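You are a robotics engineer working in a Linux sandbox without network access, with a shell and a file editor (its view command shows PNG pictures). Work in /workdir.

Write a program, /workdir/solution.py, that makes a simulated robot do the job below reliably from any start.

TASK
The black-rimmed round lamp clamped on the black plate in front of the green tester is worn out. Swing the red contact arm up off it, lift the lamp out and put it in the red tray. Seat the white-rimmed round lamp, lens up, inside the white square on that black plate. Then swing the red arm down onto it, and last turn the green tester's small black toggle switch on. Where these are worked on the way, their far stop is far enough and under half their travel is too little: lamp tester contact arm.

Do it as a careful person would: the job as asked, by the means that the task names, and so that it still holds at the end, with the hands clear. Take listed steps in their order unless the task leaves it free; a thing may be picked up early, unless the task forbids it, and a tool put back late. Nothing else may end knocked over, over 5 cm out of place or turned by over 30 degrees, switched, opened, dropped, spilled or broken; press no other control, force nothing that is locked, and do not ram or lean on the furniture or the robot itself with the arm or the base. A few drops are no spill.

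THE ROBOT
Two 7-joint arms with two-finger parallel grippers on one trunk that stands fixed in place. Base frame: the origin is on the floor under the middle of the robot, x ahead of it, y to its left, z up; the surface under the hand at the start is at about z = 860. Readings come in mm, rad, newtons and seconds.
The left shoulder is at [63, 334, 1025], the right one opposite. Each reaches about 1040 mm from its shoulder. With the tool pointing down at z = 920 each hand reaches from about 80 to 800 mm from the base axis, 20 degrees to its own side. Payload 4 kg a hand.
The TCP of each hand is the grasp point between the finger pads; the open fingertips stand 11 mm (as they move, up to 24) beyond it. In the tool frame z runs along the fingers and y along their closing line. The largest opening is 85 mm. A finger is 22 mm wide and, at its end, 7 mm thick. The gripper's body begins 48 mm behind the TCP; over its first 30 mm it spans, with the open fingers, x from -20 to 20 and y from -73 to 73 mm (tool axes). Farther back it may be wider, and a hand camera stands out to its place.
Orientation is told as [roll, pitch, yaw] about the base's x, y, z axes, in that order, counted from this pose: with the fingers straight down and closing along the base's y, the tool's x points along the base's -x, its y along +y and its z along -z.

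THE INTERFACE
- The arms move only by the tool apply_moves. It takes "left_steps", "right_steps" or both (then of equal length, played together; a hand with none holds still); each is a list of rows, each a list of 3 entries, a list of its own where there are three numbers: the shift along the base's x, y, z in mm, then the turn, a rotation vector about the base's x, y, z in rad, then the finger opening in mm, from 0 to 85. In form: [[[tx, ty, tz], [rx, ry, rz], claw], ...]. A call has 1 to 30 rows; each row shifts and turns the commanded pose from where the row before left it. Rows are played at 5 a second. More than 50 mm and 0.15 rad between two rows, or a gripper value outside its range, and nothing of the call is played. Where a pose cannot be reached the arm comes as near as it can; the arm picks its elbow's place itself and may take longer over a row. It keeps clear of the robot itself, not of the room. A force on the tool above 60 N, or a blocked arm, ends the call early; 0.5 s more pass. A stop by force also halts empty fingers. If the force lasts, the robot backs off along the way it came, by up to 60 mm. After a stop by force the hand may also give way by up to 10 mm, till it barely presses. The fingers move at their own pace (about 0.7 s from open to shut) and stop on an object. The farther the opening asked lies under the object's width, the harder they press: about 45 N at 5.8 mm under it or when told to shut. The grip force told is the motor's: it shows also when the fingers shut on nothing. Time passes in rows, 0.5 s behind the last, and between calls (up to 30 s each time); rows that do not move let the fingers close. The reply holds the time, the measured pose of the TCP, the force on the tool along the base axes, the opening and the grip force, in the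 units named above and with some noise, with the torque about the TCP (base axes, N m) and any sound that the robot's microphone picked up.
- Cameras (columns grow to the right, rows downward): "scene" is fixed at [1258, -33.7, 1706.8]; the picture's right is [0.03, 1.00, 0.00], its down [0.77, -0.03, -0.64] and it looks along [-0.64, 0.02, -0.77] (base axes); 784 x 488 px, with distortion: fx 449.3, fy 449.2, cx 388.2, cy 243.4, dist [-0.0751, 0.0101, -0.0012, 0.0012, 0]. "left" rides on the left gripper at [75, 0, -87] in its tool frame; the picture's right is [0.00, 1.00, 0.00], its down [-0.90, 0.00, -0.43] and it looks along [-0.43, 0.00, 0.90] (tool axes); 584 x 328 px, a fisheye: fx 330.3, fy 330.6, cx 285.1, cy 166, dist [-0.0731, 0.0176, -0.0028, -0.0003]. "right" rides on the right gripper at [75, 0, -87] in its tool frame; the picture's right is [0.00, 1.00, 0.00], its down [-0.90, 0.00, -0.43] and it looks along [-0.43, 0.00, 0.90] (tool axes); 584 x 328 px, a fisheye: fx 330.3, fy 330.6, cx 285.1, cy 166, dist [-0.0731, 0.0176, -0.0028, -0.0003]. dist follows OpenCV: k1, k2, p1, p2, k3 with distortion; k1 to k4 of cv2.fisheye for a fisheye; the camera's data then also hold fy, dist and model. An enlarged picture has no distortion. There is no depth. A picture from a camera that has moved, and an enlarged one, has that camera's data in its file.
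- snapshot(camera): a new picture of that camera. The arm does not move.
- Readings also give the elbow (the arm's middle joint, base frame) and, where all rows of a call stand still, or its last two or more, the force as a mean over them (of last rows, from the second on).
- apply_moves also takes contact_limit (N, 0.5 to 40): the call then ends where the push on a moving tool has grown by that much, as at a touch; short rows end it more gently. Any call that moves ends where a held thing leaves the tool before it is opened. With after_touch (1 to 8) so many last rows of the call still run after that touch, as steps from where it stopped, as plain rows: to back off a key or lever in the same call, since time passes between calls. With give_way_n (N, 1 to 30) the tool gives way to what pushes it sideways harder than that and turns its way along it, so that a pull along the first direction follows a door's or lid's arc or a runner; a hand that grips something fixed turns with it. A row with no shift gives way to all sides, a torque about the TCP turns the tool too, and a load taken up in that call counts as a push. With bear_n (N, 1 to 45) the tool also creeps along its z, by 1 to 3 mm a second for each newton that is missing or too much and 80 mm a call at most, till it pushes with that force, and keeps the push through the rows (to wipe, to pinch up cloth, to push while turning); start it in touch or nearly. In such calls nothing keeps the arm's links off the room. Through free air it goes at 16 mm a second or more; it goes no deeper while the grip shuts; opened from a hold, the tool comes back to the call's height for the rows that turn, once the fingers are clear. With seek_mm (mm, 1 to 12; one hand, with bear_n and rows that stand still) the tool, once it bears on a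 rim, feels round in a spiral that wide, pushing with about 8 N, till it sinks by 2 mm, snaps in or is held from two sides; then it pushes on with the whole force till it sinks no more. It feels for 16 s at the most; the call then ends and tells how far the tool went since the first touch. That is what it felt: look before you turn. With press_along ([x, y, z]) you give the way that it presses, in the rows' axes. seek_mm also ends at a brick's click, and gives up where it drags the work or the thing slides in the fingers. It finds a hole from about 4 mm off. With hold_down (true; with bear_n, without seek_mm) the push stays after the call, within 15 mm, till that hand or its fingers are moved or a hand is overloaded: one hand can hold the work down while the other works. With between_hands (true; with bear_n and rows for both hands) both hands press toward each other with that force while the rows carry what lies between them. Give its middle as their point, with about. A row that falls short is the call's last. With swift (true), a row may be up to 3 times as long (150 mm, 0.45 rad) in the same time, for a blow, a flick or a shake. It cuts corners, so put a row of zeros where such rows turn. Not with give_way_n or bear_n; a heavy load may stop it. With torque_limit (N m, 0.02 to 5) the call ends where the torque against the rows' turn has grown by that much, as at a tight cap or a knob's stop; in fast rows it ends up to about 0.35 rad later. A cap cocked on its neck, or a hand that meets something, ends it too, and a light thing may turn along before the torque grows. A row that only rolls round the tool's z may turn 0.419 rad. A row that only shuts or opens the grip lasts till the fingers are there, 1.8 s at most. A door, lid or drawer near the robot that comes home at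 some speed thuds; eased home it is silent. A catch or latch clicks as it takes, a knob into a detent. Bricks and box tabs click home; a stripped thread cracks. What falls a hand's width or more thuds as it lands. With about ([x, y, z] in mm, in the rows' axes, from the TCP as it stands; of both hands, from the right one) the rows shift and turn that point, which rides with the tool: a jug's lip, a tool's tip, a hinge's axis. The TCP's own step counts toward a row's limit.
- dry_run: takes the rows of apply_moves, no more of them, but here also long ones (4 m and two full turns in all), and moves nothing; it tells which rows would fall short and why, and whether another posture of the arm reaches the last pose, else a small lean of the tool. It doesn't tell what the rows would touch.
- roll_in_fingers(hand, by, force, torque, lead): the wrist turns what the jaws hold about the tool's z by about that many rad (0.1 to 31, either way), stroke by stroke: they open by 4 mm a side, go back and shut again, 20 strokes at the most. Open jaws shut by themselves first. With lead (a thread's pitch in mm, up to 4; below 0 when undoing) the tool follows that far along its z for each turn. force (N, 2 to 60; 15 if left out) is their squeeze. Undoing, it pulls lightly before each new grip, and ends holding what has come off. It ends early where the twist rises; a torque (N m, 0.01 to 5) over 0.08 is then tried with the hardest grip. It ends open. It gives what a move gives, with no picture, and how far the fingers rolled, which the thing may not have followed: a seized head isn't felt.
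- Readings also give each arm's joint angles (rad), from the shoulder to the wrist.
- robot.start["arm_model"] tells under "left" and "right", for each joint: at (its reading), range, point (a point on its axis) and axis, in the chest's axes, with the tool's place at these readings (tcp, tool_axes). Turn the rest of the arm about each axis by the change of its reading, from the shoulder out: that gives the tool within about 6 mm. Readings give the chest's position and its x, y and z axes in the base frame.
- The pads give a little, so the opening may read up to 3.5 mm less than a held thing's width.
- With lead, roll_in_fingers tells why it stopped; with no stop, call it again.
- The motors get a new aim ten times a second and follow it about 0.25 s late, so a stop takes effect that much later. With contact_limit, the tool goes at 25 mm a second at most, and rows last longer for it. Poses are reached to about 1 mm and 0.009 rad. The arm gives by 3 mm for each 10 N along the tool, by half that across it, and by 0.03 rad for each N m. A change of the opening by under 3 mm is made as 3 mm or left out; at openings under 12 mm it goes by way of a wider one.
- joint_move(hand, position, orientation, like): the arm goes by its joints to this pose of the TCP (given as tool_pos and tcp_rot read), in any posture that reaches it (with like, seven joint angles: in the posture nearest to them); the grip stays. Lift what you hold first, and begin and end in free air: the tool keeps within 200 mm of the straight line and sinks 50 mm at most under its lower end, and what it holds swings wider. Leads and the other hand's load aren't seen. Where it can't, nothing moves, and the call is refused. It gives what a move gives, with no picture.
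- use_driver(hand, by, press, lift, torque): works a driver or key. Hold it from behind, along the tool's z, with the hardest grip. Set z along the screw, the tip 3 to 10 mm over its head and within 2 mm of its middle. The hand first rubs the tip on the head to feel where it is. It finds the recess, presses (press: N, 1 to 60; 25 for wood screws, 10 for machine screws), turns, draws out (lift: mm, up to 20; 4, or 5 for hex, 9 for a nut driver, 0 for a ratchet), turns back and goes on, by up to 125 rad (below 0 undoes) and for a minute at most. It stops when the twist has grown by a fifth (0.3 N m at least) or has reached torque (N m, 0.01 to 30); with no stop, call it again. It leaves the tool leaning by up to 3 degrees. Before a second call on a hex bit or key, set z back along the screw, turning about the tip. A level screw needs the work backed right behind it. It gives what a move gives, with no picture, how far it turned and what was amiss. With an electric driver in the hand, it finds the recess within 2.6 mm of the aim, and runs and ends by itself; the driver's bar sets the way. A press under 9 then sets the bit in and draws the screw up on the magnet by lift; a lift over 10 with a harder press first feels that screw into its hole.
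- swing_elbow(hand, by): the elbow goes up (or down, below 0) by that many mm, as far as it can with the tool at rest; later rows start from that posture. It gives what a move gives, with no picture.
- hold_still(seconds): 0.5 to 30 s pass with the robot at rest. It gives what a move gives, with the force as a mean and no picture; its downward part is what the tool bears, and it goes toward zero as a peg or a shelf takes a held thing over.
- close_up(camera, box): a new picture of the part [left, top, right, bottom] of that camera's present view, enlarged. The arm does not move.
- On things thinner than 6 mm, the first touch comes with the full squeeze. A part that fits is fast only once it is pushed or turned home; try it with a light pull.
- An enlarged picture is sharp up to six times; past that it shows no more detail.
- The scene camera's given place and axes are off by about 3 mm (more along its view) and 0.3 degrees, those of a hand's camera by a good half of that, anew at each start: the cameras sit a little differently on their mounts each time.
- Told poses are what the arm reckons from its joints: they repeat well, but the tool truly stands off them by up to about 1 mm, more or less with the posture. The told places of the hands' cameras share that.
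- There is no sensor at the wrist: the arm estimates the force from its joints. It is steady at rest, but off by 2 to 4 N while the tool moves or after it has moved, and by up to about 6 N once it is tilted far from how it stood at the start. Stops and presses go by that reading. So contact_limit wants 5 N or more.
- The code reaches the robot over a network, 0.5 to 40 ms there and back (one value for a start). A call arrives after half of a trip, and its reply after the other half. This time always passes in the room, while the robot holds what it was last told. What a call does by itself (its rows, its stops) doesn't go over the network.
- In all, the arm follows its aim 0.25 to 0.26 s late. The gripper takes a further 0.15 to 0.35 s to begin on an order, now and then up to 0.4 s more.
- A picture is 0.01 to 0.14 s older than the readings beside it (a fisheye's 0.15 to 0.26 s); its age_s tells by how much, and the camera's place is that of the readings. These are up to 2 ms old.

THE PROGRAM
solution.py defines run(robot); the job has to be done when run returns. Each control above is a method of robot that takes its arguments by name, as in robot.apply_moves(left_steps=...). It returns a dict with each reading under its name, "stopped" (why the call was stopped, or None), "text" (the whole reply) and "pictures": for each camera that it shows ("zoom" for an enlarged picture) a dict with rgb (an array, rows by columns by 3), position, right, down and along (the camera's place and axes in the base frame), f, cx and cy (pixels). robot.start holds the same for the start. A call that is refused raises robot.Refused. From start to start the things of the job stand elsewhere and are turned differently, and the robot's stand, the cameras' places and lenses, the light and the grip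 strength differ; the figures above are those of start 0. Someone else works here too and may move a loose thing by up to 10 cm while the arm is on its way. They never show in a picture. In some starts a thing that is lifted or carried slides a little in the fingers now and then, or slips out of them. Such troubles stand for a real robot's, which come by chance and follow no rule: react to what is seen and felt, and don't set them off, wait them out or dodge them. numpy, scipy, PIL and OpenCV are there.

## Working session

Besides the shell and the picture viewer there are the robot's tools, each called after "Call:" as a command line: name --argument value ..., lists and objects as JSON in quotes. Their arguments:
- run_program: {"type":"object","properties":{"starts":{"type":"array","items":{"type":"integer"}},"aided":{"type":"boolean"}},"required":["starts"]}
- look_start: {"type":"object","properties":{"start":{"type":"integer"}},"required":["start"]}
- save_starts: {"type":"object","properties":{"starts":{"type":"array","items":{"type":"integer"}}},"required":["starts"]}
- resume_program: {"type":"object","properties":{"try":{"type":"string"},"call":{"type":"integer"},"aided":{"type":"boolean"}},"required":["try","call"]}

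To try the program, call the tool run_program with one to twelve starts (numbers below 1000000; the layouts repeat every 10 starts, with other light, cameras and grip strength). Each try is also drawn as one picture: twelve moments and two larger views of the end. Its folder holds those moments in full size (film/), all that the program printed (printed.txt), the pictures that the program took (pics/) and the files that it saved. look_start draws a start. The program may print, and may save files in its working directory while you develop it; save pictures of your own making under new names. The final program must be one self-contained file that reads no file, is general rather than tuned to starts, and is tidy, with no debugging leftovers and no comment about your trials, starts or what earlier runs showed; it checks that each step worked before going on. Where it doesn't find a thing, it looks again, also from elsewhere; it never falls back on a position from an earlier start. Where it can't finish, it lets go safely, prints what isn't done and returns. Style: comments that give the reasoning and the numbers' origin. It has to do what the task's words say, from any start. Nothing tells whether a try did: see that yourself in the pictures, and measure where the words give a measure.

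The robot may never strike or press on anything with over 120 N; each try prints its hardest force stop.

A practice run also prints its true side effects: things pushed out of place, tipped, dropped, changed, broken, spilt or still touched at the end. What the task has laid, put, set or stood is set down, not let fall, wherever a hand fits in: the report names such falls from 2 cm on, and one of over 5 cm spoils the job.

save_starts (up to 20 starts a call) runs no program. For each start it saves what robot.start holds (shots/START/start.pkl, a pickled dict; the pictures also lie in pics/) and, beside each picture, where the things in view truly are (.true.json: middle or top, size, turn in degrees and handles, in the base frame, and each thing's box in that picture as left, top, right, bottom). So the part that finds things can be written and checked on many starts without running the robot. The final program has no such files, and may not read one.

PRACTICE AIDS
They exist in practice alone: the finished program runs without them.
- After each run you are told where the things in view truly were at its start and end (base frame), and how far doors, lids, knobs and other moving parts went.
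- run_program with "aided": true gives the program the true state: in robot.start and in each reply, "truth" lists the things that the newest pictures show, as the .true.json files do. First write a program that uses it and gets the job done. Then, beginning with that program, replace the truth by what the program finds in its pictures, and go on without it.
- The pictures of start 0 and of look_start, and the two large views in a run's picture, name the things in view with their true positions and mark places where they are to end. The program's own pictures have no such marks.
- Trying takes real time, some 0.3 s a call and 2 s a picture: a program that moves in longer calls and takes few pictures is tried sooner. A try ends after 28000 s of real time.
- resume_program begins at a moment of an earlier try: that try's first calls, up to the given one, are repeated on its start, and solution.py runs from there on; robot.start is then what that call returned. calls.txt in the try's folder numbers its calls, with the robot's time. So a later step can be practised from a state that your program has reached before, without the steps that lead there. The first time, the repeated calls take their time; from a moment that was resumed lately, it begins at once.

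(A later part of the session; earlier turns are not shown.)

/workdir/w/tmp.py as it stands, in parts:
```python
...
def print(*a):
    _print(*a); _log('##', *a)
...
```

Call:
run_program --starts '[100,101,102,103,104,105,106,107,108,109,110,111]'

```text
start 100: the program ran to its end; ended at 207 s after 143 calls; force stops 0; side effects: none; picture: runs/020_start100/film.png
truly, at the start (base frame, mm): lamp tester contact arm middle [536.0, -175.0, 911.0], turned to 88.0 degrees (shut 0.0, open 88.0); puck lamp middle [590.0, -175.0, 883.0], turned 180.0 degrees; reject tray middle [931.0, 94.0, 875.0], turned -20.0 degrees; puck lamp middle [616.0, 64.0, 865.0], turned 3.0 degrees; lamp tester nest top [590.0, -175.0, 878.0], turned 180.0 degrees; lamp tester switch middle [640.0, -250.0, 923.0], turned to -25.0 degrees (shut -25.0, open 25.0); pass tray middle [420.0, 53.0, 875.0], turned 180.0 degrees; lamp tester dial middle [494.0, -254.0, 920.0], turned to 0.0 degrees (shut 0.0, open 180.0)
truly, at the end (base frame, mm): lamp tester contact arm middle [536.0, -175.0, 911.0], turned to 88.0 degrees (shut 0.0, open 88.0); puck lamp middle [931.0, 94.0, 869.0], turned -114.0 degrees; reject tray middle [931.0, 94.0, 875.0], turned -20.0 degrees; puck lamp middle [590.0, -177.0, 883.0], turned -62.0 degrees; lamp tester nest top [590.0, -175.0, 878.0], turned 180.0 degrees; lamp tester switch middle [640.0, -250.0, 937.0], turned to 25.0 degrees (shut -25.0, open 25.0); lamp tester dial middle [494.0, -254.0, 920.0], turned to 0.0 degrees (shut 0.0, open 180.0); pass tray middle [420.0, 53.0, 875.0], turned 180.0 degrees; fuse test key middle [830.0, -225.0, 927.0], slid to -0.0 (shut 0.0, open 5.0)
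truly, parts that move: lamp tester contact arm turns from 0 (shut) to 88 (open) degrees: 88 at the start, -0 to 88 on the way, 88 at the end; lamp tester switch turns from -25 (shut) to 25 (open) degrees: -25 at the start, -25 to 25 on the way, 25 at the end; lamp tester dial turns from 0 (shut) to 180 (open) degrees: 0 at the start, 0 to 0 on the way, 0 at the end; fuse test key slides from 0 (shut) to 5 (open) mm: -0 at the start, -0 to -0 on the way, -0 at the end; hot air dial turns from 0 (shut) to 140 (open) degrees: 0 at the start, 0 to 0 on the way, 0 at the end
Trying again: the lamp slipped out of the fingers.
The job is done.

start 101: the program ran to its end; ended at 196 s after 126 calls; force stops 0; side effects: none; picture: runs/020_start101/film.png
truly, at the start (base frame, mm): lamp tester contact arm middle [536.0, -125.0, 911.0], turned to 88.0 degrees (shut 0.0, open 88.0); puck lamp middle [590.0, -125.0, 883.0], turned 180.0 degrees; reject tray middle [924.0, 39.0, 875.0], turned 169.0 degrees; puck lamp middle [672.0, 28.0, 865.0], turned 137.0 degrees; lamp tester nest top [590.0, -125.0, 878.0], turned 180.0 degrees; lamp tester switch middle [640.0, -200.0, 923.0], turned to -25.0 degrees (shut -25.0, open 25.0); pass tray middle [420.0, 4.0, 875.0], turned 180.0 degrees; lamp tester dial middle [494.0, -204.0, 920.0], turned to 0.0 degrees (shut 0.0, open 180.0)
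truly, at the end (base frame, mm): lamp tester contact arm middle [536.0, -125.0, 911.0], turned to 88.0 degrees (shut 0.0, open 88.0); puck lamp middle [919.0, 41.0, 869.0], turned -109.0 degrees; reject tray middle [924.0, 39.0, 875.0], turned 169.0 degrees; puck lamp middle [590.0, -126.0, 883.0], turned 74.0 degrees; lamp tester nest top [590.0, -125.0, 878.0], turned 180.0 degrees; lamp tester switch middle [640.0, -200.0, 937.0], turned to 25.0 degrees (shut -25.0, open 25.0); lamp tester dial middle [494.0, -204.0, 920.0], turned to 0.0 degrees (shut 0.0, open 180.0); pass tray middle [420.0, 4.0, 875.0], turned 180.0 degrees; fuse test key middle [830.0, -175.0, 927.0], slid to -0.0 (shut 0.0, open 5.0)
truly, parts that move: lamp tester contact arm turns from 0 (shut) to 88 (open) degrees: 88 at the start, -0 to 88 on the way, 88 at the end; lamp tester switch turns from -25 (shut) to 25 (open) degrees: -25 at the start, -25 to 25 on the way, 25 at the end; lamp tester dial turns from 0 (shut) to 180 (open) degrees: 0 at the start, 0 to 0 on the way, 0 at the end; fuse test key slides from 0 (shut) to 5 (open) mm: -0 at the start, -0 to -0 on the way, -0 at the end; hot air dial turns from 0 (shut) to 140 (open) degrees: 0 at the start, 0 to 0 on the way, 0 at the end
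The job is done.

start 102: the program ran to its end; ended at 196 s after 123 calls; force stops 0; side effects: none; picture: runs/020_start102/film.png
truly, at the start (base frame, mm): lamp tester contact arm middle [486.0, -75.0, 911.0], turned to 88.0 degrees (shut 0.0, open 88.0); puck lamp middle [540.0, -75.0, 883.0], turned -180.0 degrees; reject tray middle [810.0, 258.0, 875.0], turned -177.0 degrees; puck lamp middle [602.0, 53.0, 865.0], turned 167.0 degrees; lamp tester nest top [540.0, -75.0, 878.0], turned -180.0 degrees; lamp tester switch middle [590.0, -150.0, 923.0], turned to -25.0 degrees (shut -25.0, open 25.0); lamp tester dial middle [444.0, -154.0, 920.0], turned to 0.0 degrees (shut 0.0, open 180.0); pass tray middle [370.0, 218.0, 875.0], turned -180.0 degrees; fuse test key middle [780.0, -125.0, 927.0], slid to -0.0 (shut 0.0, open 5.0)
truly, at the end (base frame, mm): lamp tester contact arm middle [486.0, -75.0, 911.0], turned to 88.0 degrees (shut 0.0, open 88.0); puck lamp middle [812.0, 254.0, 869.0], turned -150.0 degrees; reject tray middle [810.0, 258.0, 875.0], turned -177.0 degrees; puck lamp middle [541.0, -75.0, 883.0], turned 105.0 degrees; lamp tester nest top [540.0, -75.0, 878.0], turned -180.0 degrees; lamp tester switch middle [590.0, -150.0, 937.0], turned to 25.0 degrees (shut -25.0, open 25.0); lamp tester dial middle [444.0, -154.0, 920.0], turned to 0.0 degrees (shut 0.0, open 180.0); pass tray middle [370.0, 218.0, 875.0], turned -180.0 degrees; fuse test key middle [780.0, -125.0, 927.0], slid to -0.0 (shut 0.0, open 5.0); fuse middle [770.0, 150.0, 862.0], turned 172.0 degrees
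truly, parts that move: lamp tester contact arm turns from 0 (shut) to 88 (open) degrees: 88 at the start, -0 to 88 on the way, 88 at the end; lamp tester switch turns from -25 (shut) to 25 (open) degrees: -25 at the start, -25 to 25 on the way, 25 at the end; lamp tester dial turns from 0 (shut) to 180 (open) degrees: 0 at the start, 0 to 0 on the way, 0 at the end; fuse test key slides from 0 (shut) to 5 (open) mm: -0 at the start, -0 to -0 on the way, -0 at the end; hinge drawer slides from 0 (shut) to 357 (open) mm: 0 at the start, 0 to 0 on the way, 0 at the end
The job is done.

start 103: the program ran to its end; ended at 196 s after 127 calls; force stops 0; side effects: none; picture: runs/020_start103/film.png
truly, at the start (base frame, mm): lamp tester contact arm middle [486.0, -75.0, 911.0], turned to 88.0 degrees (shut 0.0, open 88.0); puck lamp middle [540.0, -75.0, 883.0], turned 180.0 degrees; reject tray middle [743.0, 196.0, 875.0], turned -147.0 degrees; puck lamp middle [582.0, 153.0, 865.0], turned -5.0 degrees; lamp tester nest top [540.0, -75.0, 878.0], turned 180.0 degrees; lamp tester switch middle [590.0, -150.0, 923.0], turned to -25.0 degrees (shut -25.0, open 25.0); lamp tester dial middle [444.0, -154.0, 920.0], turned to 0.0 degrees (shut 0.0, open 180.0); pass tray middle [370.0, 142.0, 875.0], turned 180.0 degrees; fuse middle [770.0, 74.0, 862.0], turned 172.0 degrees; fuse test key middle [780.0, -125.0, 927.0], slid to -0.0 (shut 0.0, open 5.0)
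truly, at the end (base frame, mm): lamp tester contact arm middle [486.0, -75.0, 911.0], turned to 88.0 degrees (shut 0.0, open 88.0); puck lamp middle [742.0, 195.0, 869.0], turned -122.0 degrees; reject tray middle [743.0, 196.0, 875.0], turned -147.0 degrees; puck lamp middle [541.0, -76.0, 883.0], turned -76.0 degrees; lamp tester nest top [540.0, -75.0, 878.0], turned 180.0 degrees; lamp tester switch middle [590.0, -150.0, 937.0], turned to 25.0 degrees (shut -25.0, open 25.0); lamp tester dial middle [444.0, -154.0, 920.0], turned to 0.0 degrees (shut 0.0, open 180.0); pass tray middle [370.0, 142.0, 875.0], turned 180.0 degrees; fuse test key middle [780.0, -125.0, 927.0], slid to -0.0 (shut 0.0, open 5.0)
truly, parts that move: lamp tester contact arm turns from 0 (shut) to 88 (open) degrees: 88 at the start, -0 to 88 on the way, 88 at the end; lamp tester switch turns from -25 (shut) to 25 (open) degrees: -25 at the start, -25 to 25 on the way, 25 at the end; lamp tester dial turns from 0 (shut) to 180 (open) degrees: 0 at the start, 0 to 0 on the way, 0 at the end; fuse test key slides from 0 (shut) to 5 (open) mm: -0 at the start, -0 to -0 on the way, -0 at the end
The job is done.

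start 104: the program ran to its end; ended at 219 s after 144 calls; force stops 0; side effects: none; picture: runs/020_start104/film.png
truly, at the start (base frame, mm): lamp tester contact arm middle [486.0, -175.0, 911.0], turned to 88.0 degrees (shut 0.0, open 88.0); puck lamp middle [540.0, -175.0, 883.0], turned 180.0 degrees; reject tray middle [795.0, 109.0, 875.0], turned -22.0 degrees; puck lamp middle [594.0, -58.0, 865.0], turned -133.0 degrees; lamp tester nest top [540.0, -175.0, 878.0], turned 180.0 degrees; lamp tester switch middle [590.0, -250.0, 923.0], turned to -25.0 degrees (shut -25.0, open 25.0); pass tray middle [370.0, 72.0, 875.0], turned 180.0 degrees; lamp tester dial middle [444.0, -254.0, 920.0], turned to 0.0 degrees (shut 0.0, open 180.0); fuse middle [770.0, 4.0, 862.0], turned 172.0 degrees
truly, at the end (base frame, mm): lamp tester contact arm middle [486.0, -175.0, 911.0], turned to 88.0 degrees (shut 0.0, open 88.0); puck lamp middle [796.0, 110.0, 869.0], turned -40.0 degrees; reject tray middle [795.0, 109.0, 875.0], turned -22.0 degrees; puck lamp middle [539.0, -175.0, 883.0], turned 172.0 degrees; lamp tester nest top [540.0, -175.0, 878.0], turned 180.0 degrees; lamp tester switch middle [590.0, -250.0, 937.0], turned to 25.0 degrees (shut -25.0, open 25.0); lamp tester dial middle [444.0, -254.0, 920.0], turned to 0.0 degrees (shut 0.0, open 180.0); pass tray middle [370.0, 72.0, 875.0], turned 180.0 degrees; fuse test key middle [780.0, -225.0, 927.0], slid to -0.0 (shut 0.0, open 5.0)
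truly, parts that move: lamp tester contact arm turns from 0 (shut) to 88 (open) degrees: 88 at the start, -0 to 88 on the way, 88 at the end; lamp tester switch turns from -25 (shut) to 25 (open) degrees: -25 at the start, -25 to 25 on the way, 25 at the end; lamp tester dial turns from 0 (shut) to 180 (open) degrees: 0 at the start, 0 to 0 on the way, 0 at the end; fuse test key slides from 0 (shut) to 5 (open) mm: -0 at the start, -0 to -0 on the way, -0 at the end
Trying again: the lamp slipped out of the fingers.
The job is done.

start 105: the program ran to its end; ended at 209 s after 142 calls; force stops 0; side effects: none; picture: runs/020_start105/film.png
truly, at the start (base frame, mm): lamp tester contact arm middle [486.0, -125.0, 911.0], turned to 88.0 degrees (shut 0.0, open 88.0); puck lamp middle [540.0, -125.0, 883.0], turned 180.0 degrees; reject tray middle [810.0, 194.0, 875.0], turned -177.0 degrees; puck lamp middle [592.0, 103.0, 865.0], turned -63.0 degrees; lamp tester nest top [540.0, -125.0, 878.0], turned 180.0 degrees; lamp tester switch middle [590.0, -200.0, 923.0], turned to -25.0 degrees (shut -25.0, open 25.0); pass tray middle [370.0, 154.0, 875.0], turned 180.0 degrees; lamp tester dial middle [444.0, -204.0, 920.0], turned to 0.0 degrees (shut 0.0, open 180.0); fuse middle [770.0, 86.0, 862.0], turned 172.0 degrees
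truly, at the end (base frame, mm): lamp tester contact arm middle [486.0, -125.0, 911.0], turned to 88.0 degrees (shut 0.0, open 88.0); puck lamp middle [811.0, 193.0, 869.0], turned -151.0 degrees; reject tray middle [810.0, 194.0, 875.0], turned -177.0 degrees; puck lamp middle [540.0, -127.0, 883.0], turned -120.0 degrees; lamp tester nest top [540.0, -125.0, 878.0], turned 180.0 degrees; lamp tester switch middle [590.0, -200.0, 937.0], turned to 25.0 degrees (shut -25.0, open 25.0); lamp tester dial middle [444.0, -204.0, 920.0], turned to 0.0 degrees (shut 0.0, open 180.0); pass tray middle [370.0, 154.0, 875.0], turned 180.0 degrees; fuse test key middle [780.0, -175.0, 927.0], slid to -0.0 (shut 0.0, open 5.0)
truly, parts that move: lamp tester contact arm turns from 0 (shut) to 88 (open) degrees: 88 at the start, -0 to 88 on the way, 88 at the end; lamp tester switch turns from -25 (shut) to 25 (open) degrees: -25 at the start, -25 to 25 on the way, 25 at the end; lamp tester dial turns from 0 (shut) to 180 (open) degrees: 0 at the start, 0 to 0 on the way, 0 at the end; fuse test key slides from 0 (shut) to 5 (open) mm: -0 at the start, -0 to -0 on the way, -0 at the end
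Trying again: the white-rimmed lamp has been moved.
The job is done.

start 106: the program ran to its end; ended at 202 s after 130 calls; force stops 0; side effects: none; picture: runs/020_start106/film.png
truly, at the start (base frame, mm): lamp tester contact arm middle [486.0, -125.0, 911.0], turned to 88.0 degrees (shut 0.0, open 88.0); puck lamp middle [540.0, -125.0, 883.0], turned 180.0 degrees; reject tray middle [847.0, 144.0, 875.0], turned 23.0 degrees; puck lamp middle [587.0, 74.0, 865.0], turned 170.0 degrees; lamp tester nest top [540.0, -125.0, 878.0], turned 180.0 degrees; lamp tester switch middle [590.0, -200.0, 923.0], turned to -25.0 degrees (shut -25.0, open 25.0); lamp tester dial middle [444.0, -204.0, 920.0], turned to 0.0 degrees (shut 0.0, open 180.0); pass tray middle [370.0, 101.0, 875.0], turned 180.0 degrees
truly, at the end (base frame, mm): lamp tester contact arm middle [486.0, -125.0, 911.0], turned to 88.0 degrees (shut 0.0, open 88.0); puck lamp middle [848.0, 144.0, 869.0], turned -129.0 degrees; reject tray middle [847.0, 144.0, 875.0], turned 23.0 degrees; puck lamp middle [539.0, -125.0, 883.0], turned 106.0 degrees; lamp tester nest top [540.0, -125.0, 878.0], turned 180.0 degrees; lamp tester switch middle [590.0, -200.0, 937.0], turned to 25.0 degrees (shut -25.0, open 25.0); lamp tester dial middle [444.0, -204.0, 920.0], turned to 0.0 degrees (shut 0.0, open 180.0); pass tray middle [370.0, 101.0, 875.0], turned 180.0 degrees; fuse test key middle [780.0, -175.0, 927.0], slid to -0.0 (shut 0.0, open 5.0)
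truly, parts that move: lamp tester contact arm turns from 0 (shut) to 88 (open) degrees: 88 at the start, -0 to 88 on the way, 88 at the end; lamp tester switch turns from -25 (shut) to 25 (open) degrees: -25 at the start, -25 to 25 on the way, 25 at the end; lamp tester dial turns from 0 (shut) to 180 (open) degrees: 0 at the start, 0 to 0 on the way, 0 at the end; fuse test key slides from 0 (shut) to 5 (open) mm: -0 at the start, -0 to -0 on the way, -0 at the end; hinge drawer slides from 0 (shut) to 357 (open) mm: 0 at the start, 0 to 0 on the way, 0 at the end; hot air dial turns from 0 (shut) to 140 (open) degrees: 0 at the start, 0 to 0 on the way, 0 at the end
The job is done.

start 107: the program ran to its end; ended at 240 s after 158 calls; force stops 0; side effects: none; picture: runs/020_start107/film.png
truly, at the start (base frame, mm): lamp tester contact arm middle [486.0, -125.0, 911.0], turned to 88.0 degrees (shut 0.0, open 88.0); puck lamp middle [540.0, -125.0, 883.0], turned 180.0 degrees; reject tray middle [755.0, 39.0, 875.0], turned 14.0 degrees; puck lamp middle [609.0, 145.0, 865.0], turned -97.0 degrees; lamp tester nest top [540.0, -125.0, 878.0], turned 180.0 degrees; lamp tester switch middle [590.0, -200.0, 923.0], turned to -25.0 degrees (shut -25.0, open 25.0); lamp tester dial middle [444.0, -204.0, 920.0], turned to 0.0 degrees (shut 0.0, open 180.0); pass tray middle [370.0, 8.0, 875.0], turned 180.0 degrees; fuse test key middle [780.0, -175.0, 927.0], slid to -0.0 (shut 0.0, open 5.0)
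truly, at the end (base frame, mm): lamp tester contact arm middle [486.0, -125.0, 911.0], turned to 88.0 degrees (shut 0.0, open 88.0); puck lamp middle [756.0, 38.0, 869.0], turned -138.0 degrees; reject tray middle [755.0, 39.0, 875.0], turned 14.0 degrees; puck lamp middle [540.0, -125.0, 883.0], turned 138.0 degrees; lamp tester nest top [540.0, -125.0, 878.0], turned 180.0 degrees; lamp tester switch middle [590.0, -200.0, 937.0], turned to 25.0 degrees (shut -25.0, open 25.0); lamp tester dial middle [444.0, -204.0, 920.0], turned to 0.0 degrees (shut 0.0, open 180.0); fuse test key middle [780.0, -175.0, 927.0], slid to -0.0 (shut 0.0, open 5.0); pass tray middle [370.0, 8.0, 875.0], turned 180.0 degrees
truly, parts that move: lamp tester contact arm turns from 0 (shut) to 88 (open) degrees: 88 at the start, -0 to 88 on the way, 88 at the end; lamp tester switch turns from -25 (shut) to 25 (open) degrees: -25 at the start, -25 to 25 on the way, 25 at the end; lamp tester dial turns from 0 (shut) to 180 (open) degrees: 0 at the start, 0 to 0 on the way, 0 at the end; fuse test key slides from 0 (shut) to 5 (open) mm: -0 at the start, -0 to -0 on the way, -0 at the end; hot air dial turns from 0 (shut) to 140 (open) degrees: 0 at the start, 0 to 0 on the way, 0 at the end
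Trying again: the lamp slipped out of the fingers.
Trying again: the white-rimmed lamp has been moved.
The job is done.

start 108: the program ran to its end; ended at 193 s after 125 calls; force stops 0; side effects: none; picture: runs/020_start108/film.png
truly, at the start (base frame, mm): lamp tester contact arm middle [486.0, -75.0, 911.0], turned to 88.0 degrees (shut 0.0, open 88.0); puck lamp middle [540.0, -75.0, 883.0], turned 180.0 degrees; reject tray middle [829.0, 130.0, 875.0], turned 112.0 degrees; puck lamp middle [595.0, 60.0, 865.0], turned 146.0 degrees; lamp tester nest top [540.0, -75.0, 878.0], turned 180.0 degrees; lamp tester switch middle [590.0, -150.0, 923.0], turned to -25.0 degrees (shut -25.0, open 25.0); lamp tester dial middle [444.0, -154.0, 920.0], turned to 0.0 degrees (shut 0.0, open 180.0); pass tray middle [370.0, 64.0, 875.0], turned 180.0 degrees
truly, at the end (base frame, mm): lamp tester contact arm middle [486.0, -75.0, 911.0], turned to 88.0 degrees (shut 0.0, open 88.0); puck lamp middle [831.0, 130.0, 869.0], turned -95.0 degrees; reject tray middle [829.0, 130.0, 875.0], turned 112.0 degrees; puck lamp middle [540.0, -75.0, 883.0], turned 83.0 degrees; lamp tester nest top [540.0, -75.0, 878.0], turned 180.0 degrees; lamp tester switch middle [590.0, -150.0, 937.0], turned to 25.0 degrees (shut -25.0, open 25.0); lamp tester dial middle [444.0, -154.0, 920.0], turned to 0.0 degrees (shut 0.0, open 180.0); pass tray middle [370.0, 64.0, 875.0], turned 180.0 degrees; fuse test key middle [780.0, -125.0, 927.0], slid to -0.0 (shut 0.0, open 5.0)
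truly, parts that move: lamp tester contact arm turns from 0 (shut) to 88 (open) degrees: 88 at the start, -0 to 88 on the way, 88 at the end; lamp tester switch turns from -25 (shut) to 25 (open) degrees: -25 at the start, -25 to 25 on the way, 25 at the end; lamp tester dial turns from 0 (shut) to 180 (open) degrees: 0 at the start, 0 to 0 on the way, 0 at the end; fuse test key slides from 0 (shut) to 5 (open) mm: -0 at the start, -0 to -0 on the way, -0 at the end; hot air dial turns from 0 (shut) to 140 (open) degrees: 0 at the start, 0 to 0 on the way, 0 at the end
The job is done.

start 109: the program ran to its end; ended at 201 s after 135 calls; force stops 0; side effects: none; picture: runs/020_start109/film.png
truly, at the start (base frame, mm): lamp tester contact arm middle [536.0, -125.0, 911.0], turned to 88.0 degrees (shut 0.0, open 88.0); puck lamp middle [590.0, -125.0, 883.0], turned -180.0 degrees; reject tray middle [908.0, 52.0, 875.0], turned 75.0 degrees; puck lamp middle [612.0, 72.0, 865.0], turned -8.0 degrees; lamp tester nest top [590.0, -125.0, 878.0], turned -180.0 degrees; lamp tester switch middle [640.0, -200.0, 923.0], turned to -25.0 degrees (shut -25.0, open 25.0); pass tray middle [420.0, 8.0, 875.0], turned -180.0 degrees; lamp tester dial middle [494.0, -204.0, 920.0], turned to 0.0 degrees (shut 0.0, open 180.0)
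truly, at the end (base frame, mm): lamp tester contact arm middle [536.0, -125.0, 911.0], turned to 88.0 degrees (shut 0.0, open 88.0); puck lamp middle [909.0, 51.0, 869.0], turned -109.0 degrees; reject tray middle [908.0, 52.0, 875.0], turned 75.0 degrees; puck lamp middle [589.0, -126.0, 883.0], turned -75.0 degrees; lamp tester nest top [590.0, -125.0, 878.0], turned -180.0 degrees; lamp tester switch middle [640.0, -200.0, 937.0], turned to 25.0 degrees (shut -25.0, open 25.0); lamp tester dial middle [494.0, -204.0, 920.0], turned to 0.0 degrees (shut 0.0, open 180.0); pass tray middle [420.0, 8.0, 875.0], turned -180.0 degrees; fuse test key middle [830.0, -175.0, 927.0], slid to -0.0 (shut 0.0, open 5.0)
truly, parts that move: lamp tester contact arm turns from 0 (shut) to 88 (open) degrees: 88 at the start, -0 to 88 on the way, 88 at the end; lamp tester switch turns from -25 (shut) to 25 (open) degrees: -25 at the start, -25 to 25 on the way, 25 at the end; lamp tester dial turns from 0 (shut) to 180 (open) degrees: 0 at the start, 0 to 0 on the way, 0 at the end; fuse test key slides from 0 (shut) to 5 (open) mm: -0 at the start, -0 to -0 on the way, -0 at the end; hinge drawer slides from 0 (shut) to 357 (open) mm: 0 at the start, 0 to 0 on the way, 0 at the end; hot air dial turns from 0 (shut) to 140 (open) degrees: 0 at the start, 0 to 0 on the way, 0 at the end
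Trying again: the white-rimmed lamp has been moved.
The job is done.

start 110: the program ran to its end; ended at 206 s after 137 calls; force stops 0; side effects: none; picture: runs/020_start110/film.png
truly, at the start (base frame, mm): lamp tester contact arm middle [536.0, -175.0, 911.0], turned to 88.0 degrees (shut 0.0, open 88.0); puck lamp middle [590.0, -175.0, 883.0], turned 180.0 degrees; reject tray middle [931.0, 94.0, 875.0], turned -20.0 degrees; puck lamp middle [616.0, 64.0, 865.0], turned 3.0 degrees; lamp tester nest top [590.0, -175.0, 878.0], turned 180.0 degrees; lamp tester switch middle [640.0, -250.0, 923.0], turned to -25.0 degrees (shut -25.0, open 25.0); lamp tester dial middle [494.0, -254.0, 920.0], turned to 0.0 degrees (shut 0.0, open 180.0); pass tray middle [420.0, 53.0, 875.0], turned 180.0 degrees
truly, at the end (base frame, mm): lamp tester contact arm middle [536.0, -175.0, 911.0], turned to 88.0 degrees (shut 0.0, open 88.0); puck lamp middle [932.0, 93.0, 869.0], turned -104.0 degrees; reject tray middle [931.0, 94.0, 875.0], turned -20.0 degrees; puck lamp middle [590.0, -175.0, 883.0], turned -51.0 degrees; lamp tester nest top [590.0, -175.0, 878.0], turned 180.0 degrees; lamp tester switch middle [640.0, -250.0, 937.0], turned to 25.0 degrees (shut -25.0, open 25.0); lamp tester dial middle [494.0, -254.0, 920.0], turned to 0.0 degrees (shut 0.0, open 180.0); pass tray middle [420.0, 53.0, 875.0], turned 180.0 degrees; fuse test key middle [830.0, -225.0, 927.0], slid to -0.0 (shut 0.0, open 5.0)
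truly, parts that move: lamp tester contact arm turns from 0 (shut) to 88 (open) degrees: 88 at the start, -0 to 88 on the way, 88 at the end; lamp tester switch turns from -25 (shut) to 25 (open) degrees: -25 at the start, -25 to 25 on the way, 25 at the end; lamp tester dial turns from 0 (shut) to 180 (open) degrees: 0 at the start, 0 to 0 on the way, 0 at the end; fuse test key slides from 0 (shut) to 5 (open) mm: -0 at the start, -0 to -0 on the way, -0 at the end; hot air dial turns from 0 (shut) to 140 (open) degrees: 0 at the start, 0 to 0 on the way, 0 at the end
Trying again: the white-rimmed lamp has been moved.
The job is done.

start 111: the program ran to its end; ended at 185 s after 122 calls; force stops 0; side effects: none; picture: runs/020_start111/film.png
truly, at the start (base frame, mm): lamp tester contact arm middle [536.0, -125.0, 911.0], turned to 88.0 degrees (shut 0.0, open 88.0); puck lamp middle [590.0, -125.0, 883.0], turned -180.0 degrees; reject tray middle [924.0, 39.0, 875.0], turned 169.0 degrees; puck lamp middle [672.0, 28.0, 865.0], turned 137.0 degrees; lamp tester nest top [590.0, -125.0, 878.0], turned -180.0 degrees; lamp tester switch middle [640.0, -200.0, 923.0], turned to -25.0 degrees (shut -25.0, open 25.0); lamp tester dial middle [494.0, -204.0, 920.0], turned to 0.0 degrees (shut 0.0, open 180.0); pass tray middle [420.0, 4.0, 875.0], turned -180.0 degrees
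truly, at the end (base frame, mm): lamp tester contact arm middle [536.0, -125.0, 911.0], turned to 88.0 degrees (shut 0.0, open 88.0); puck lamp middle [917.0, 41.0, 869.0], turned -112.0 degrees; reject tray middle [924.0, 39.0, 875.0], turned 169.0 degrees; puck lamp middle [590.0, -124.0, 883.0], turned 74.0 degrees; lamp tester nest top [590.0, -125.0, 878.0], turned -180.0 degrees; lamp tester switch middle [640.0, -200.0, 937.0], turned to 25.0 degrees (shut -25.0, open 25.0); lamp tester dial middle [494.0, -204.0, 920.0], turned to 0.0 degrees (shut 0.0, open 180.0); pass tray middle [420.0, 4.0, 875.0], turned -180.0 degrees; fuse test key middle [830.0, -175.0, 927.0], slid to -0.0 (shut 0.0, open 5.0)
truly, parts that move: lamp tester contact arm turns from 0 (shut) to 88 (open) degrees: 88 at the start, -0 to 88 on the way, 88 at the end; lamp tester switch turns from -25 (shut) to 25 (open) degrees: -25 at the start, -25 to 25 on the way, 25 at the end; lamp tester dial turns from 0 (shut) to 180 (open) degrees: 0 at the start, 0 to 0 on the way, 0 at the end; fuse test key slides from 0 (shut) to 5 (open) mm: -0 at the start, -0 to -0 on the way, -0 at the end; hot air dial turns from 0 (shut) to 140 (open) degrees: 0 at the start, 0 to 0 on the way, 0 at the end
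The job is done.
```

```bash
cd /workdir && md5sum solution.py w/final_candidate.py && python -c "import ast;ast.parse(open('solution.py').read());print('ok')" && ls runs | tail -15 && ls runs/020_start107
```

```text
6c0f317e59a827ac5ff0c7b6d468bf6d  solution.py
6c0f317e59a827ac5ff0c7b6d468bf6d  w/final_candidate.py
ok
019_start49
019_start50
019_start56
020_start100
020_start101
020_start102
020_start103
020_start104
020_start105
020_start106
020_start107
020_start108
020_start109
020_start110
020_start111
calls.txt
film
film.png
pics
printed.txt
solution.py
```

View /workdir/runs/020_start107/film.png

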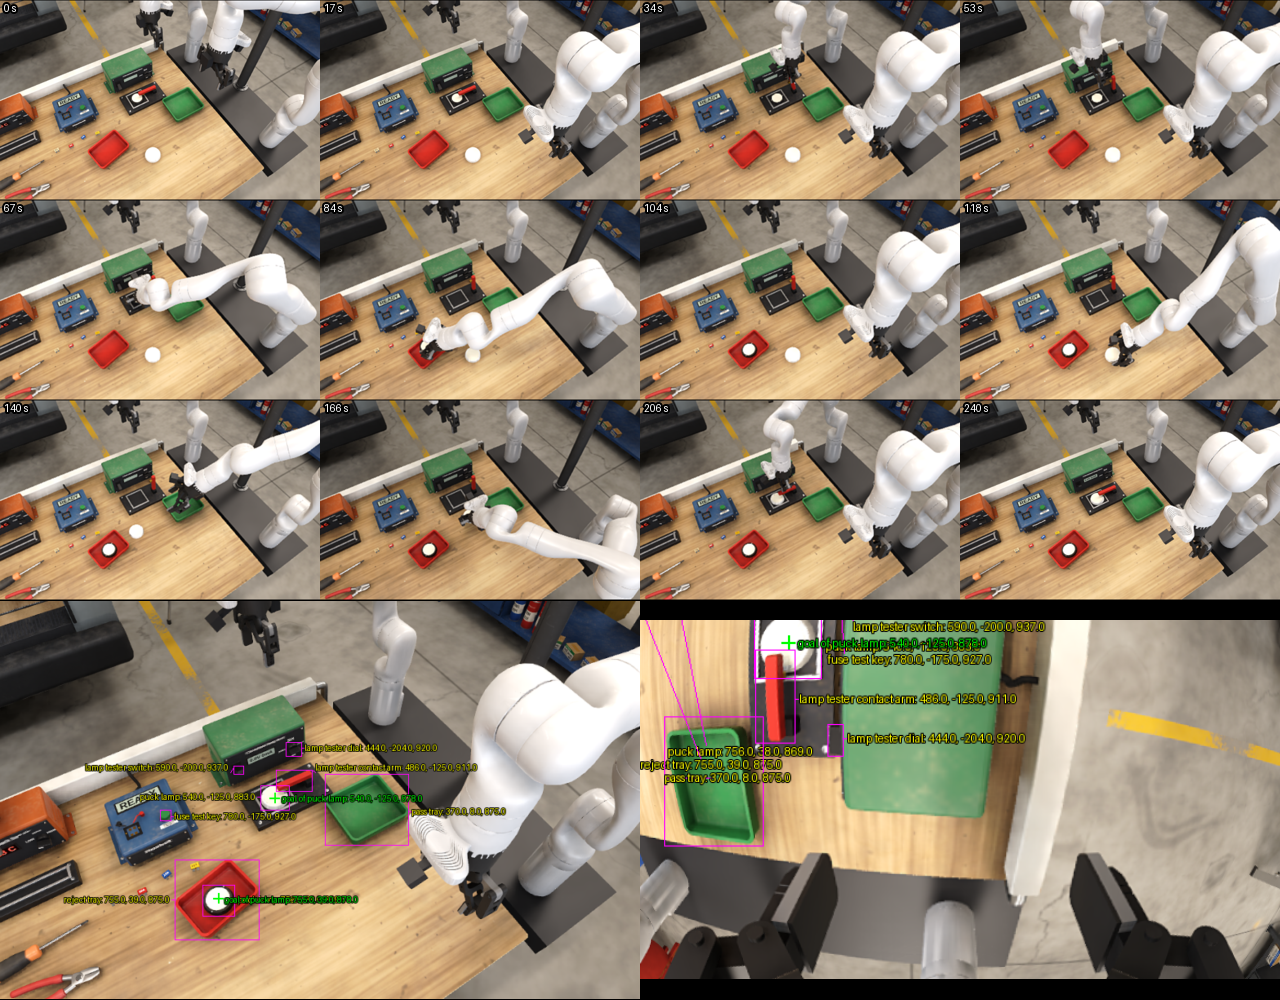

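```bash
cd /workdir && for s in 100 104 107; do echo "== $s"; cat runs/020_start$s/printed.txt | tail -25; ls runs/020_start$s/film; ls runs/020_start$s/pics | grep png | tail -14; md5sum runs/020_start$s/solution.py; done
```

```text
== 100
Trying again: the lamp slipped out of the fingers.
The job is done.
00_0s.png
01_16s.png
02_31s.png
03_49s.png
04_64s.png
05_80s.png
06_94s.png
07_112s.png
08_128s.png
09_152s.png
10_174s.png
11_207s.png
067_left.png
070_left.png
075_left.png
090_left.png
100_left.png
103_scene.png
106_left.png
110_left.png
121_left.png
134_left.png
139_right.png
151_right.png
156_left.png
168_left.png
6c0f317e59a827ac5ff0c7b6d468bf6d  runs/020_start100/solution.py
== 104
Trying again: the lamp slipped out of the fingers.
The job is done.
00_0s.png
01_16s.png
02_31s.png
03_51s.png
04_65s.png
05_85s.png
06_99s.png
07_119s.png
08_138s.png
09_164s.png
10_188s.png
11_219s.png
052_left.png
069_left.png
074_left.png
086_left.png
098_left.png
100_scene.png
103_left.png
110_left.png
120_left.png
133_left.png
138_right.png
152_right.png
157_left.png
169_left.png
6c0f317e59a827ac5ff0c7b6d468bf6d  runs/020_start104/solution.py
== 107
Trying again: the lamp slipped out of the fingers.
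Trying again: the white-rimmed lamp has been moved.
The job is done.
00_0s.png
01_17s.png
02_34s.png
03_53s.png
04_67s.png
05_84s.png
06_104s.png
07_118s.png
08_140s.png
09_166s.png
10_206s.png
11_240s.png
079_scene.png
082_left.png
087_left.png
104_left.png
108_left.png
117_left.png
120_left.png
125_left.png
138_left.png
152_left.png
157_right.png
169_right.png
176_left.png
186_left.png
6c0f317e59a827ac5ff0c7b6d468bf6d  runs/020_start107/solution.py
```

```bash
cd /workdir && python - <<'E'
from PIL import Image
import glob
sel={100:['090_left','100_left','110_left','134_left','151_right'],104:['086_left','098_left','110_left','133_left','152_right'],107:['087_left','120_left','125_left','152_left','169_right']}
W,H=584,328
im=Image.new('RGB',(W*3,H*5))
for i,(s,l) in enumerate(sel.items()):
    for j,n in enumerate(l):
        im.paste(Image.open(f'runs/020_start{s}/pics/{n}.png').convert('RGB'),(i*W,j*H))
im.save('w/final_check.png')
E
```

```text
(no output)
```

View /workdir/w/final_check.png

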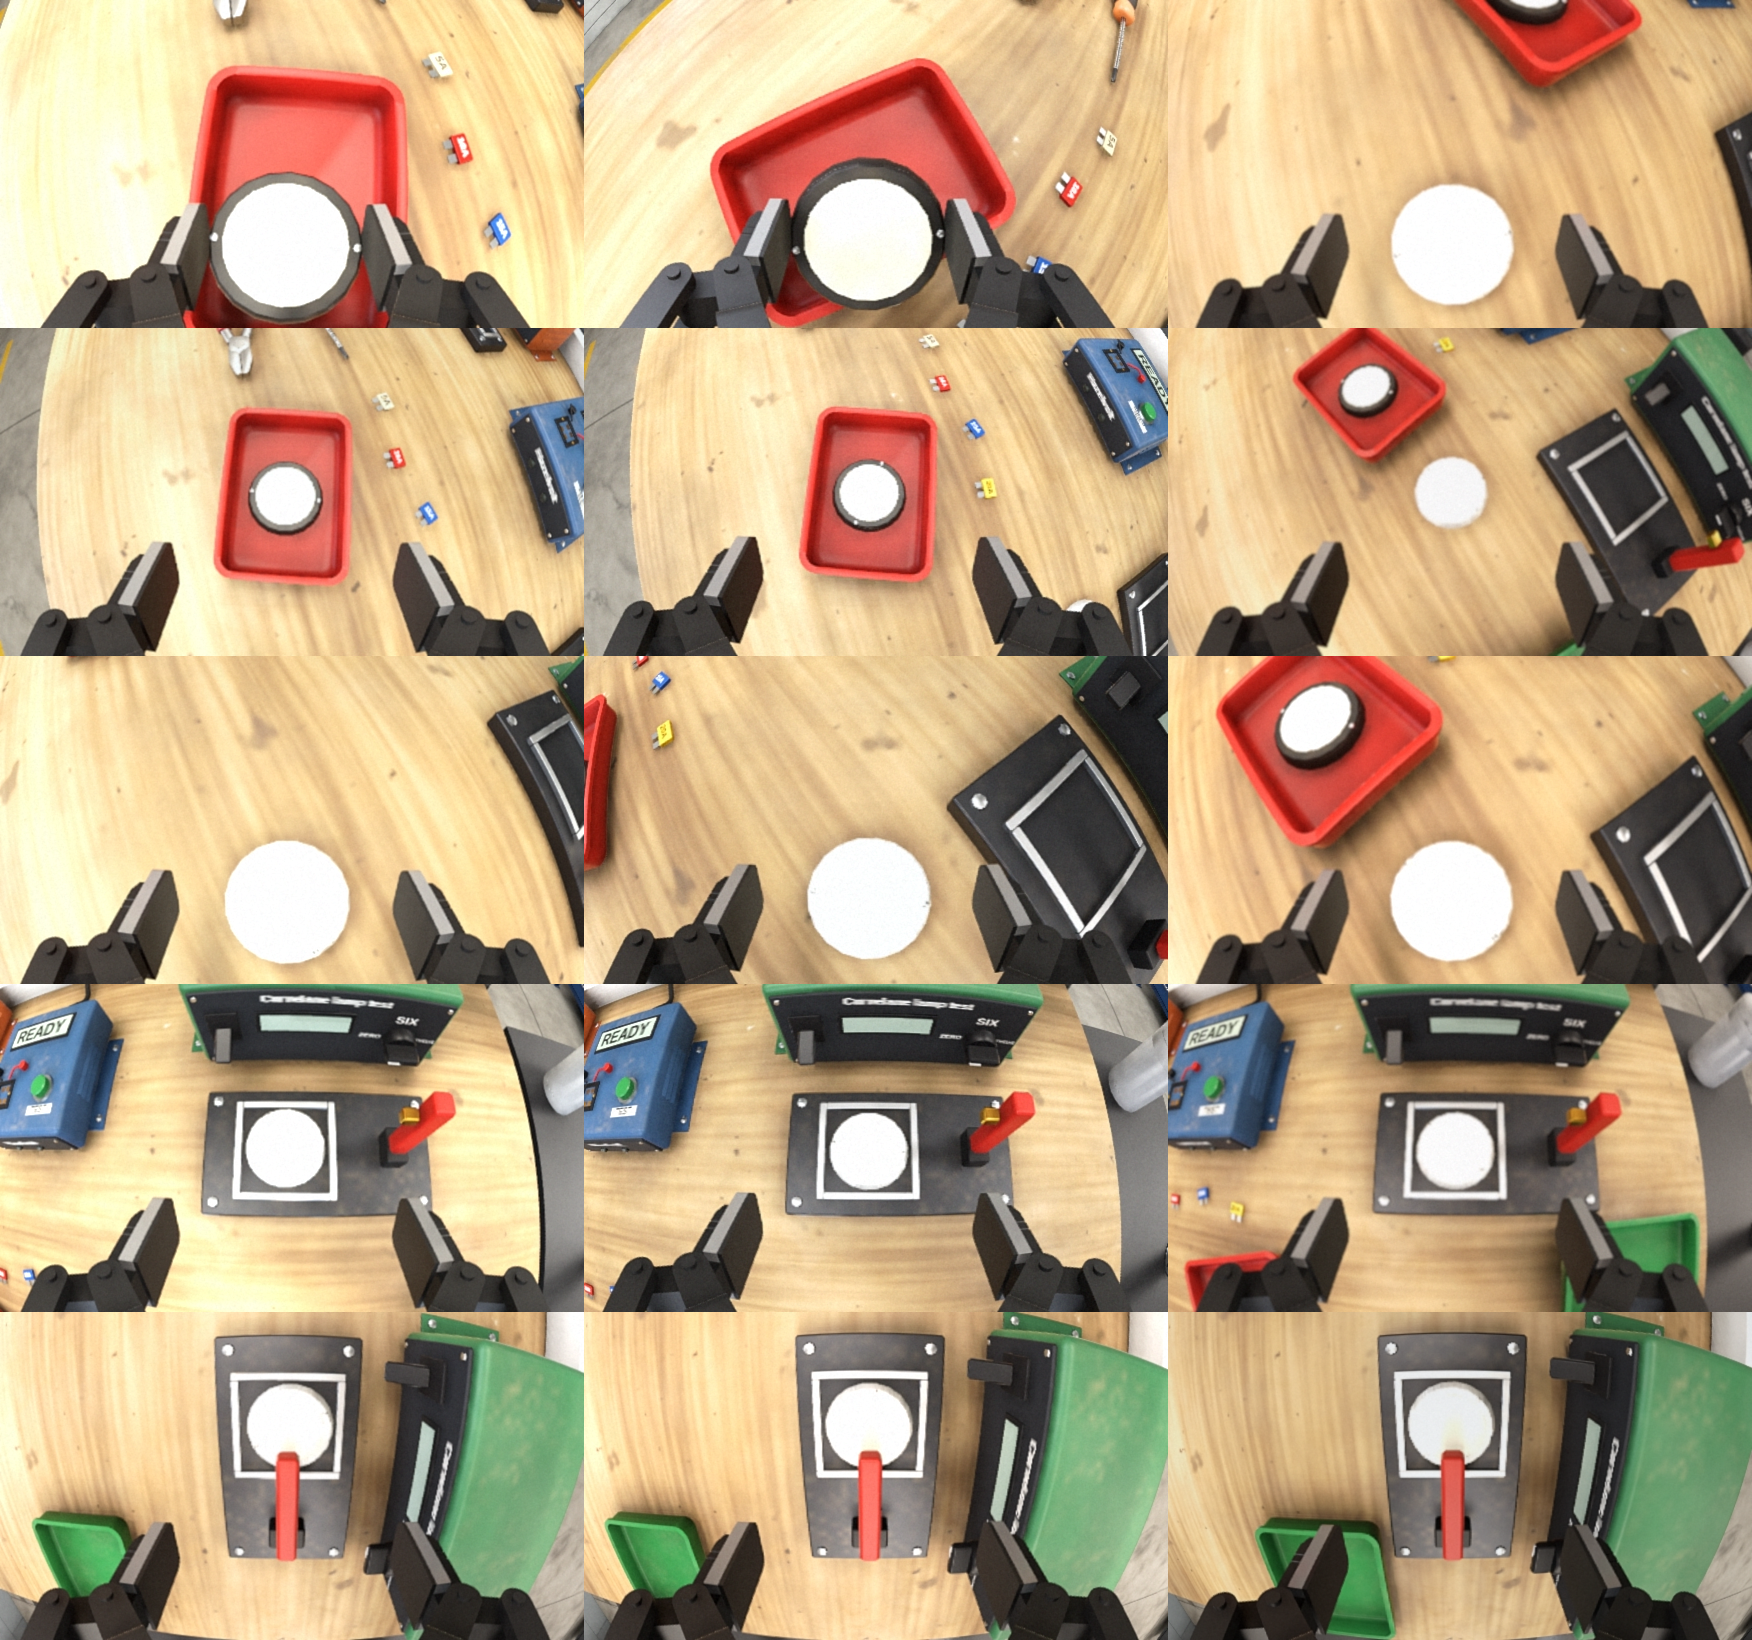

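```bash
cd /workdir && for s in 100 104 107; do echo "== $s"; ls runs/020_start$s/pics | grep png | tr '\n' ' '; echo; sed -n 45,135p runs/020_start$s/calls.txt | cut -c1-150 | grep -n -i -E "stop|left the|leaves|slip|thud|snapshot" ; done; sed -n 50,70p runs/020_start100/calls.txt | cut -c1-220
```

```text
== 100
000_left.png 000_right.png 000_scene.png 001_left.png 004_right.png 008_scene.png 011_right.png 024_right.png 036_right.png 039_scene.png 043_left.png 047_left.png 067_left.png 070_left.png 075_left.png 090_left.png 100_left.png 103_scene.png 106_left.png 110_left.png 121_left.png 134_left.png 139_right.png 151_right.png 156_left.png 168_left.png 
11:55 82.5 s snapshot
14:58 84.4 s snapshot
18:62 87.7 s snapshot
30:74 106.1 s snapshot
39:83 117.1 s snapshot
41:85 120.6 s snapshot
44:88 123.7 s snapshot
48:92 126.7 s snapshot
57:101 141.9 s snapshot
68:112 156.4 s snapshot
72:116 162.9 s snapshot
83:127 179.4 s snapshot
87:131 186.9 s snapshot
== 104
000_left.png 000_right.png 000_scene.png 001_left.png 004_right.png 008_scene.png 011_right.png 026_right.png 038_right.png 041_scene.png 045_left.png 052_left.png 069_left.png 074_left.png 086_left.png 098_left.png 100_scene.png 103_left.png 110_left.png 120_left.png 133_left.png 138_right.png 152_right.png 157_left.png 169_left.png 
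13:57 85.9 s snapshot
17:61 91.6 s snapshot
27:71 110.3 s snapshot
36:80 126.4 s snapshot
38:82 130.8 s snapshot
41:85 134.3 s snapshot
47:91 139.0 s snapshot
56:100 153.9 s snapshot
67:111 168.7 s snapshot
71:115 175.2 s snapshot
84:128 194.1 s snapshot
88:132 200.2 s snapshot
== 107
000_left.png 000_right.png 000_scene.png 001_left.png 004_right.png 008_scene.png 011_right.png 027_right.png 039_right.png 042_scene.png 046_left.png 050_left.png 063_left.png 076_left.png 079_scene.png 082_left.png 087_left.png 104_left.png 108_left.png 117_left.png 120_left.png 125_left.png 138_left.png 152_left.png 157_right.png 169_right.png 176_left.png 186_left.png 
7:51 81.8 s snapshot
17:61 99.1 s snapshot
19:63 104.4 s snapshot
22:66 107.4 s snapshot
26:70 110.7 s snapshot
40:84 133.2 s snapshot
44:88 136.5 s snapshot
52:96 143.5 s snapshot
55:99 146.2 s snapshot
59:103 149.5 s snapshot
70:114 167.9 s snapshot
83:127 186.4 s snapshot
87:131 193.8 s snapshot
50 77.7 s apply_moves
51 79.0 s apply_moves
52 80.3 s apply_moves
53 81.5 s apply_moves
54 82.4 s apply_moves
55 82.5 s snapshot
56 83.5 s apply_moves
57 84.4 s apply_moves
58 84.4 s snapshot
59 85.5 s apply_moves
60 86.8 s apply_moves
61 87.7 s apply_moves
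62 87.7 s snapshot
63 88.8 s apply_moves
64 89.7 s apply_moves
65 94.0 s apply_moves
66 94.7 s apply_moves
67 96.0 s apply_moves
68 97.3 s apply_moves
69 99.2 s apply_moves
70 103.5 s apply_moves
```

```bash
cd /workdir && python - <<'E'
from PIL import Image, ImageDraw
import glob,os
W,H=292,164
rows=[]
for s in (100,104,107):
    fs=[f for f in sorted(glob.glob(f'runs/020_start{s}/pics/*_left.png')) if 40<=int(os.path.basename(f)[:3])<=155]
    rows.append(fs)
n=max(len(r) for r in rows)
cols=6
import math
per=math.ceil(n/cols)
im=Image.new('RGB',(W*cols,H*per*3))
d=ImageDraw.Draw(im)
for i,r in enumerate(rows):
    for j,f in enumerate(r):
        x,y=(j%cols)*W,(i*per+j//cols)*H
        im.paste(Image.open(f).convert('RGB').resize((W,H)),(x,y))
        d.text((x+3,y+3),f.split('start')[1].replace('/pics/',' '),fill=(0,0,255))
im.save('w/final_check2.png')
E
```

```text
(no output)
```

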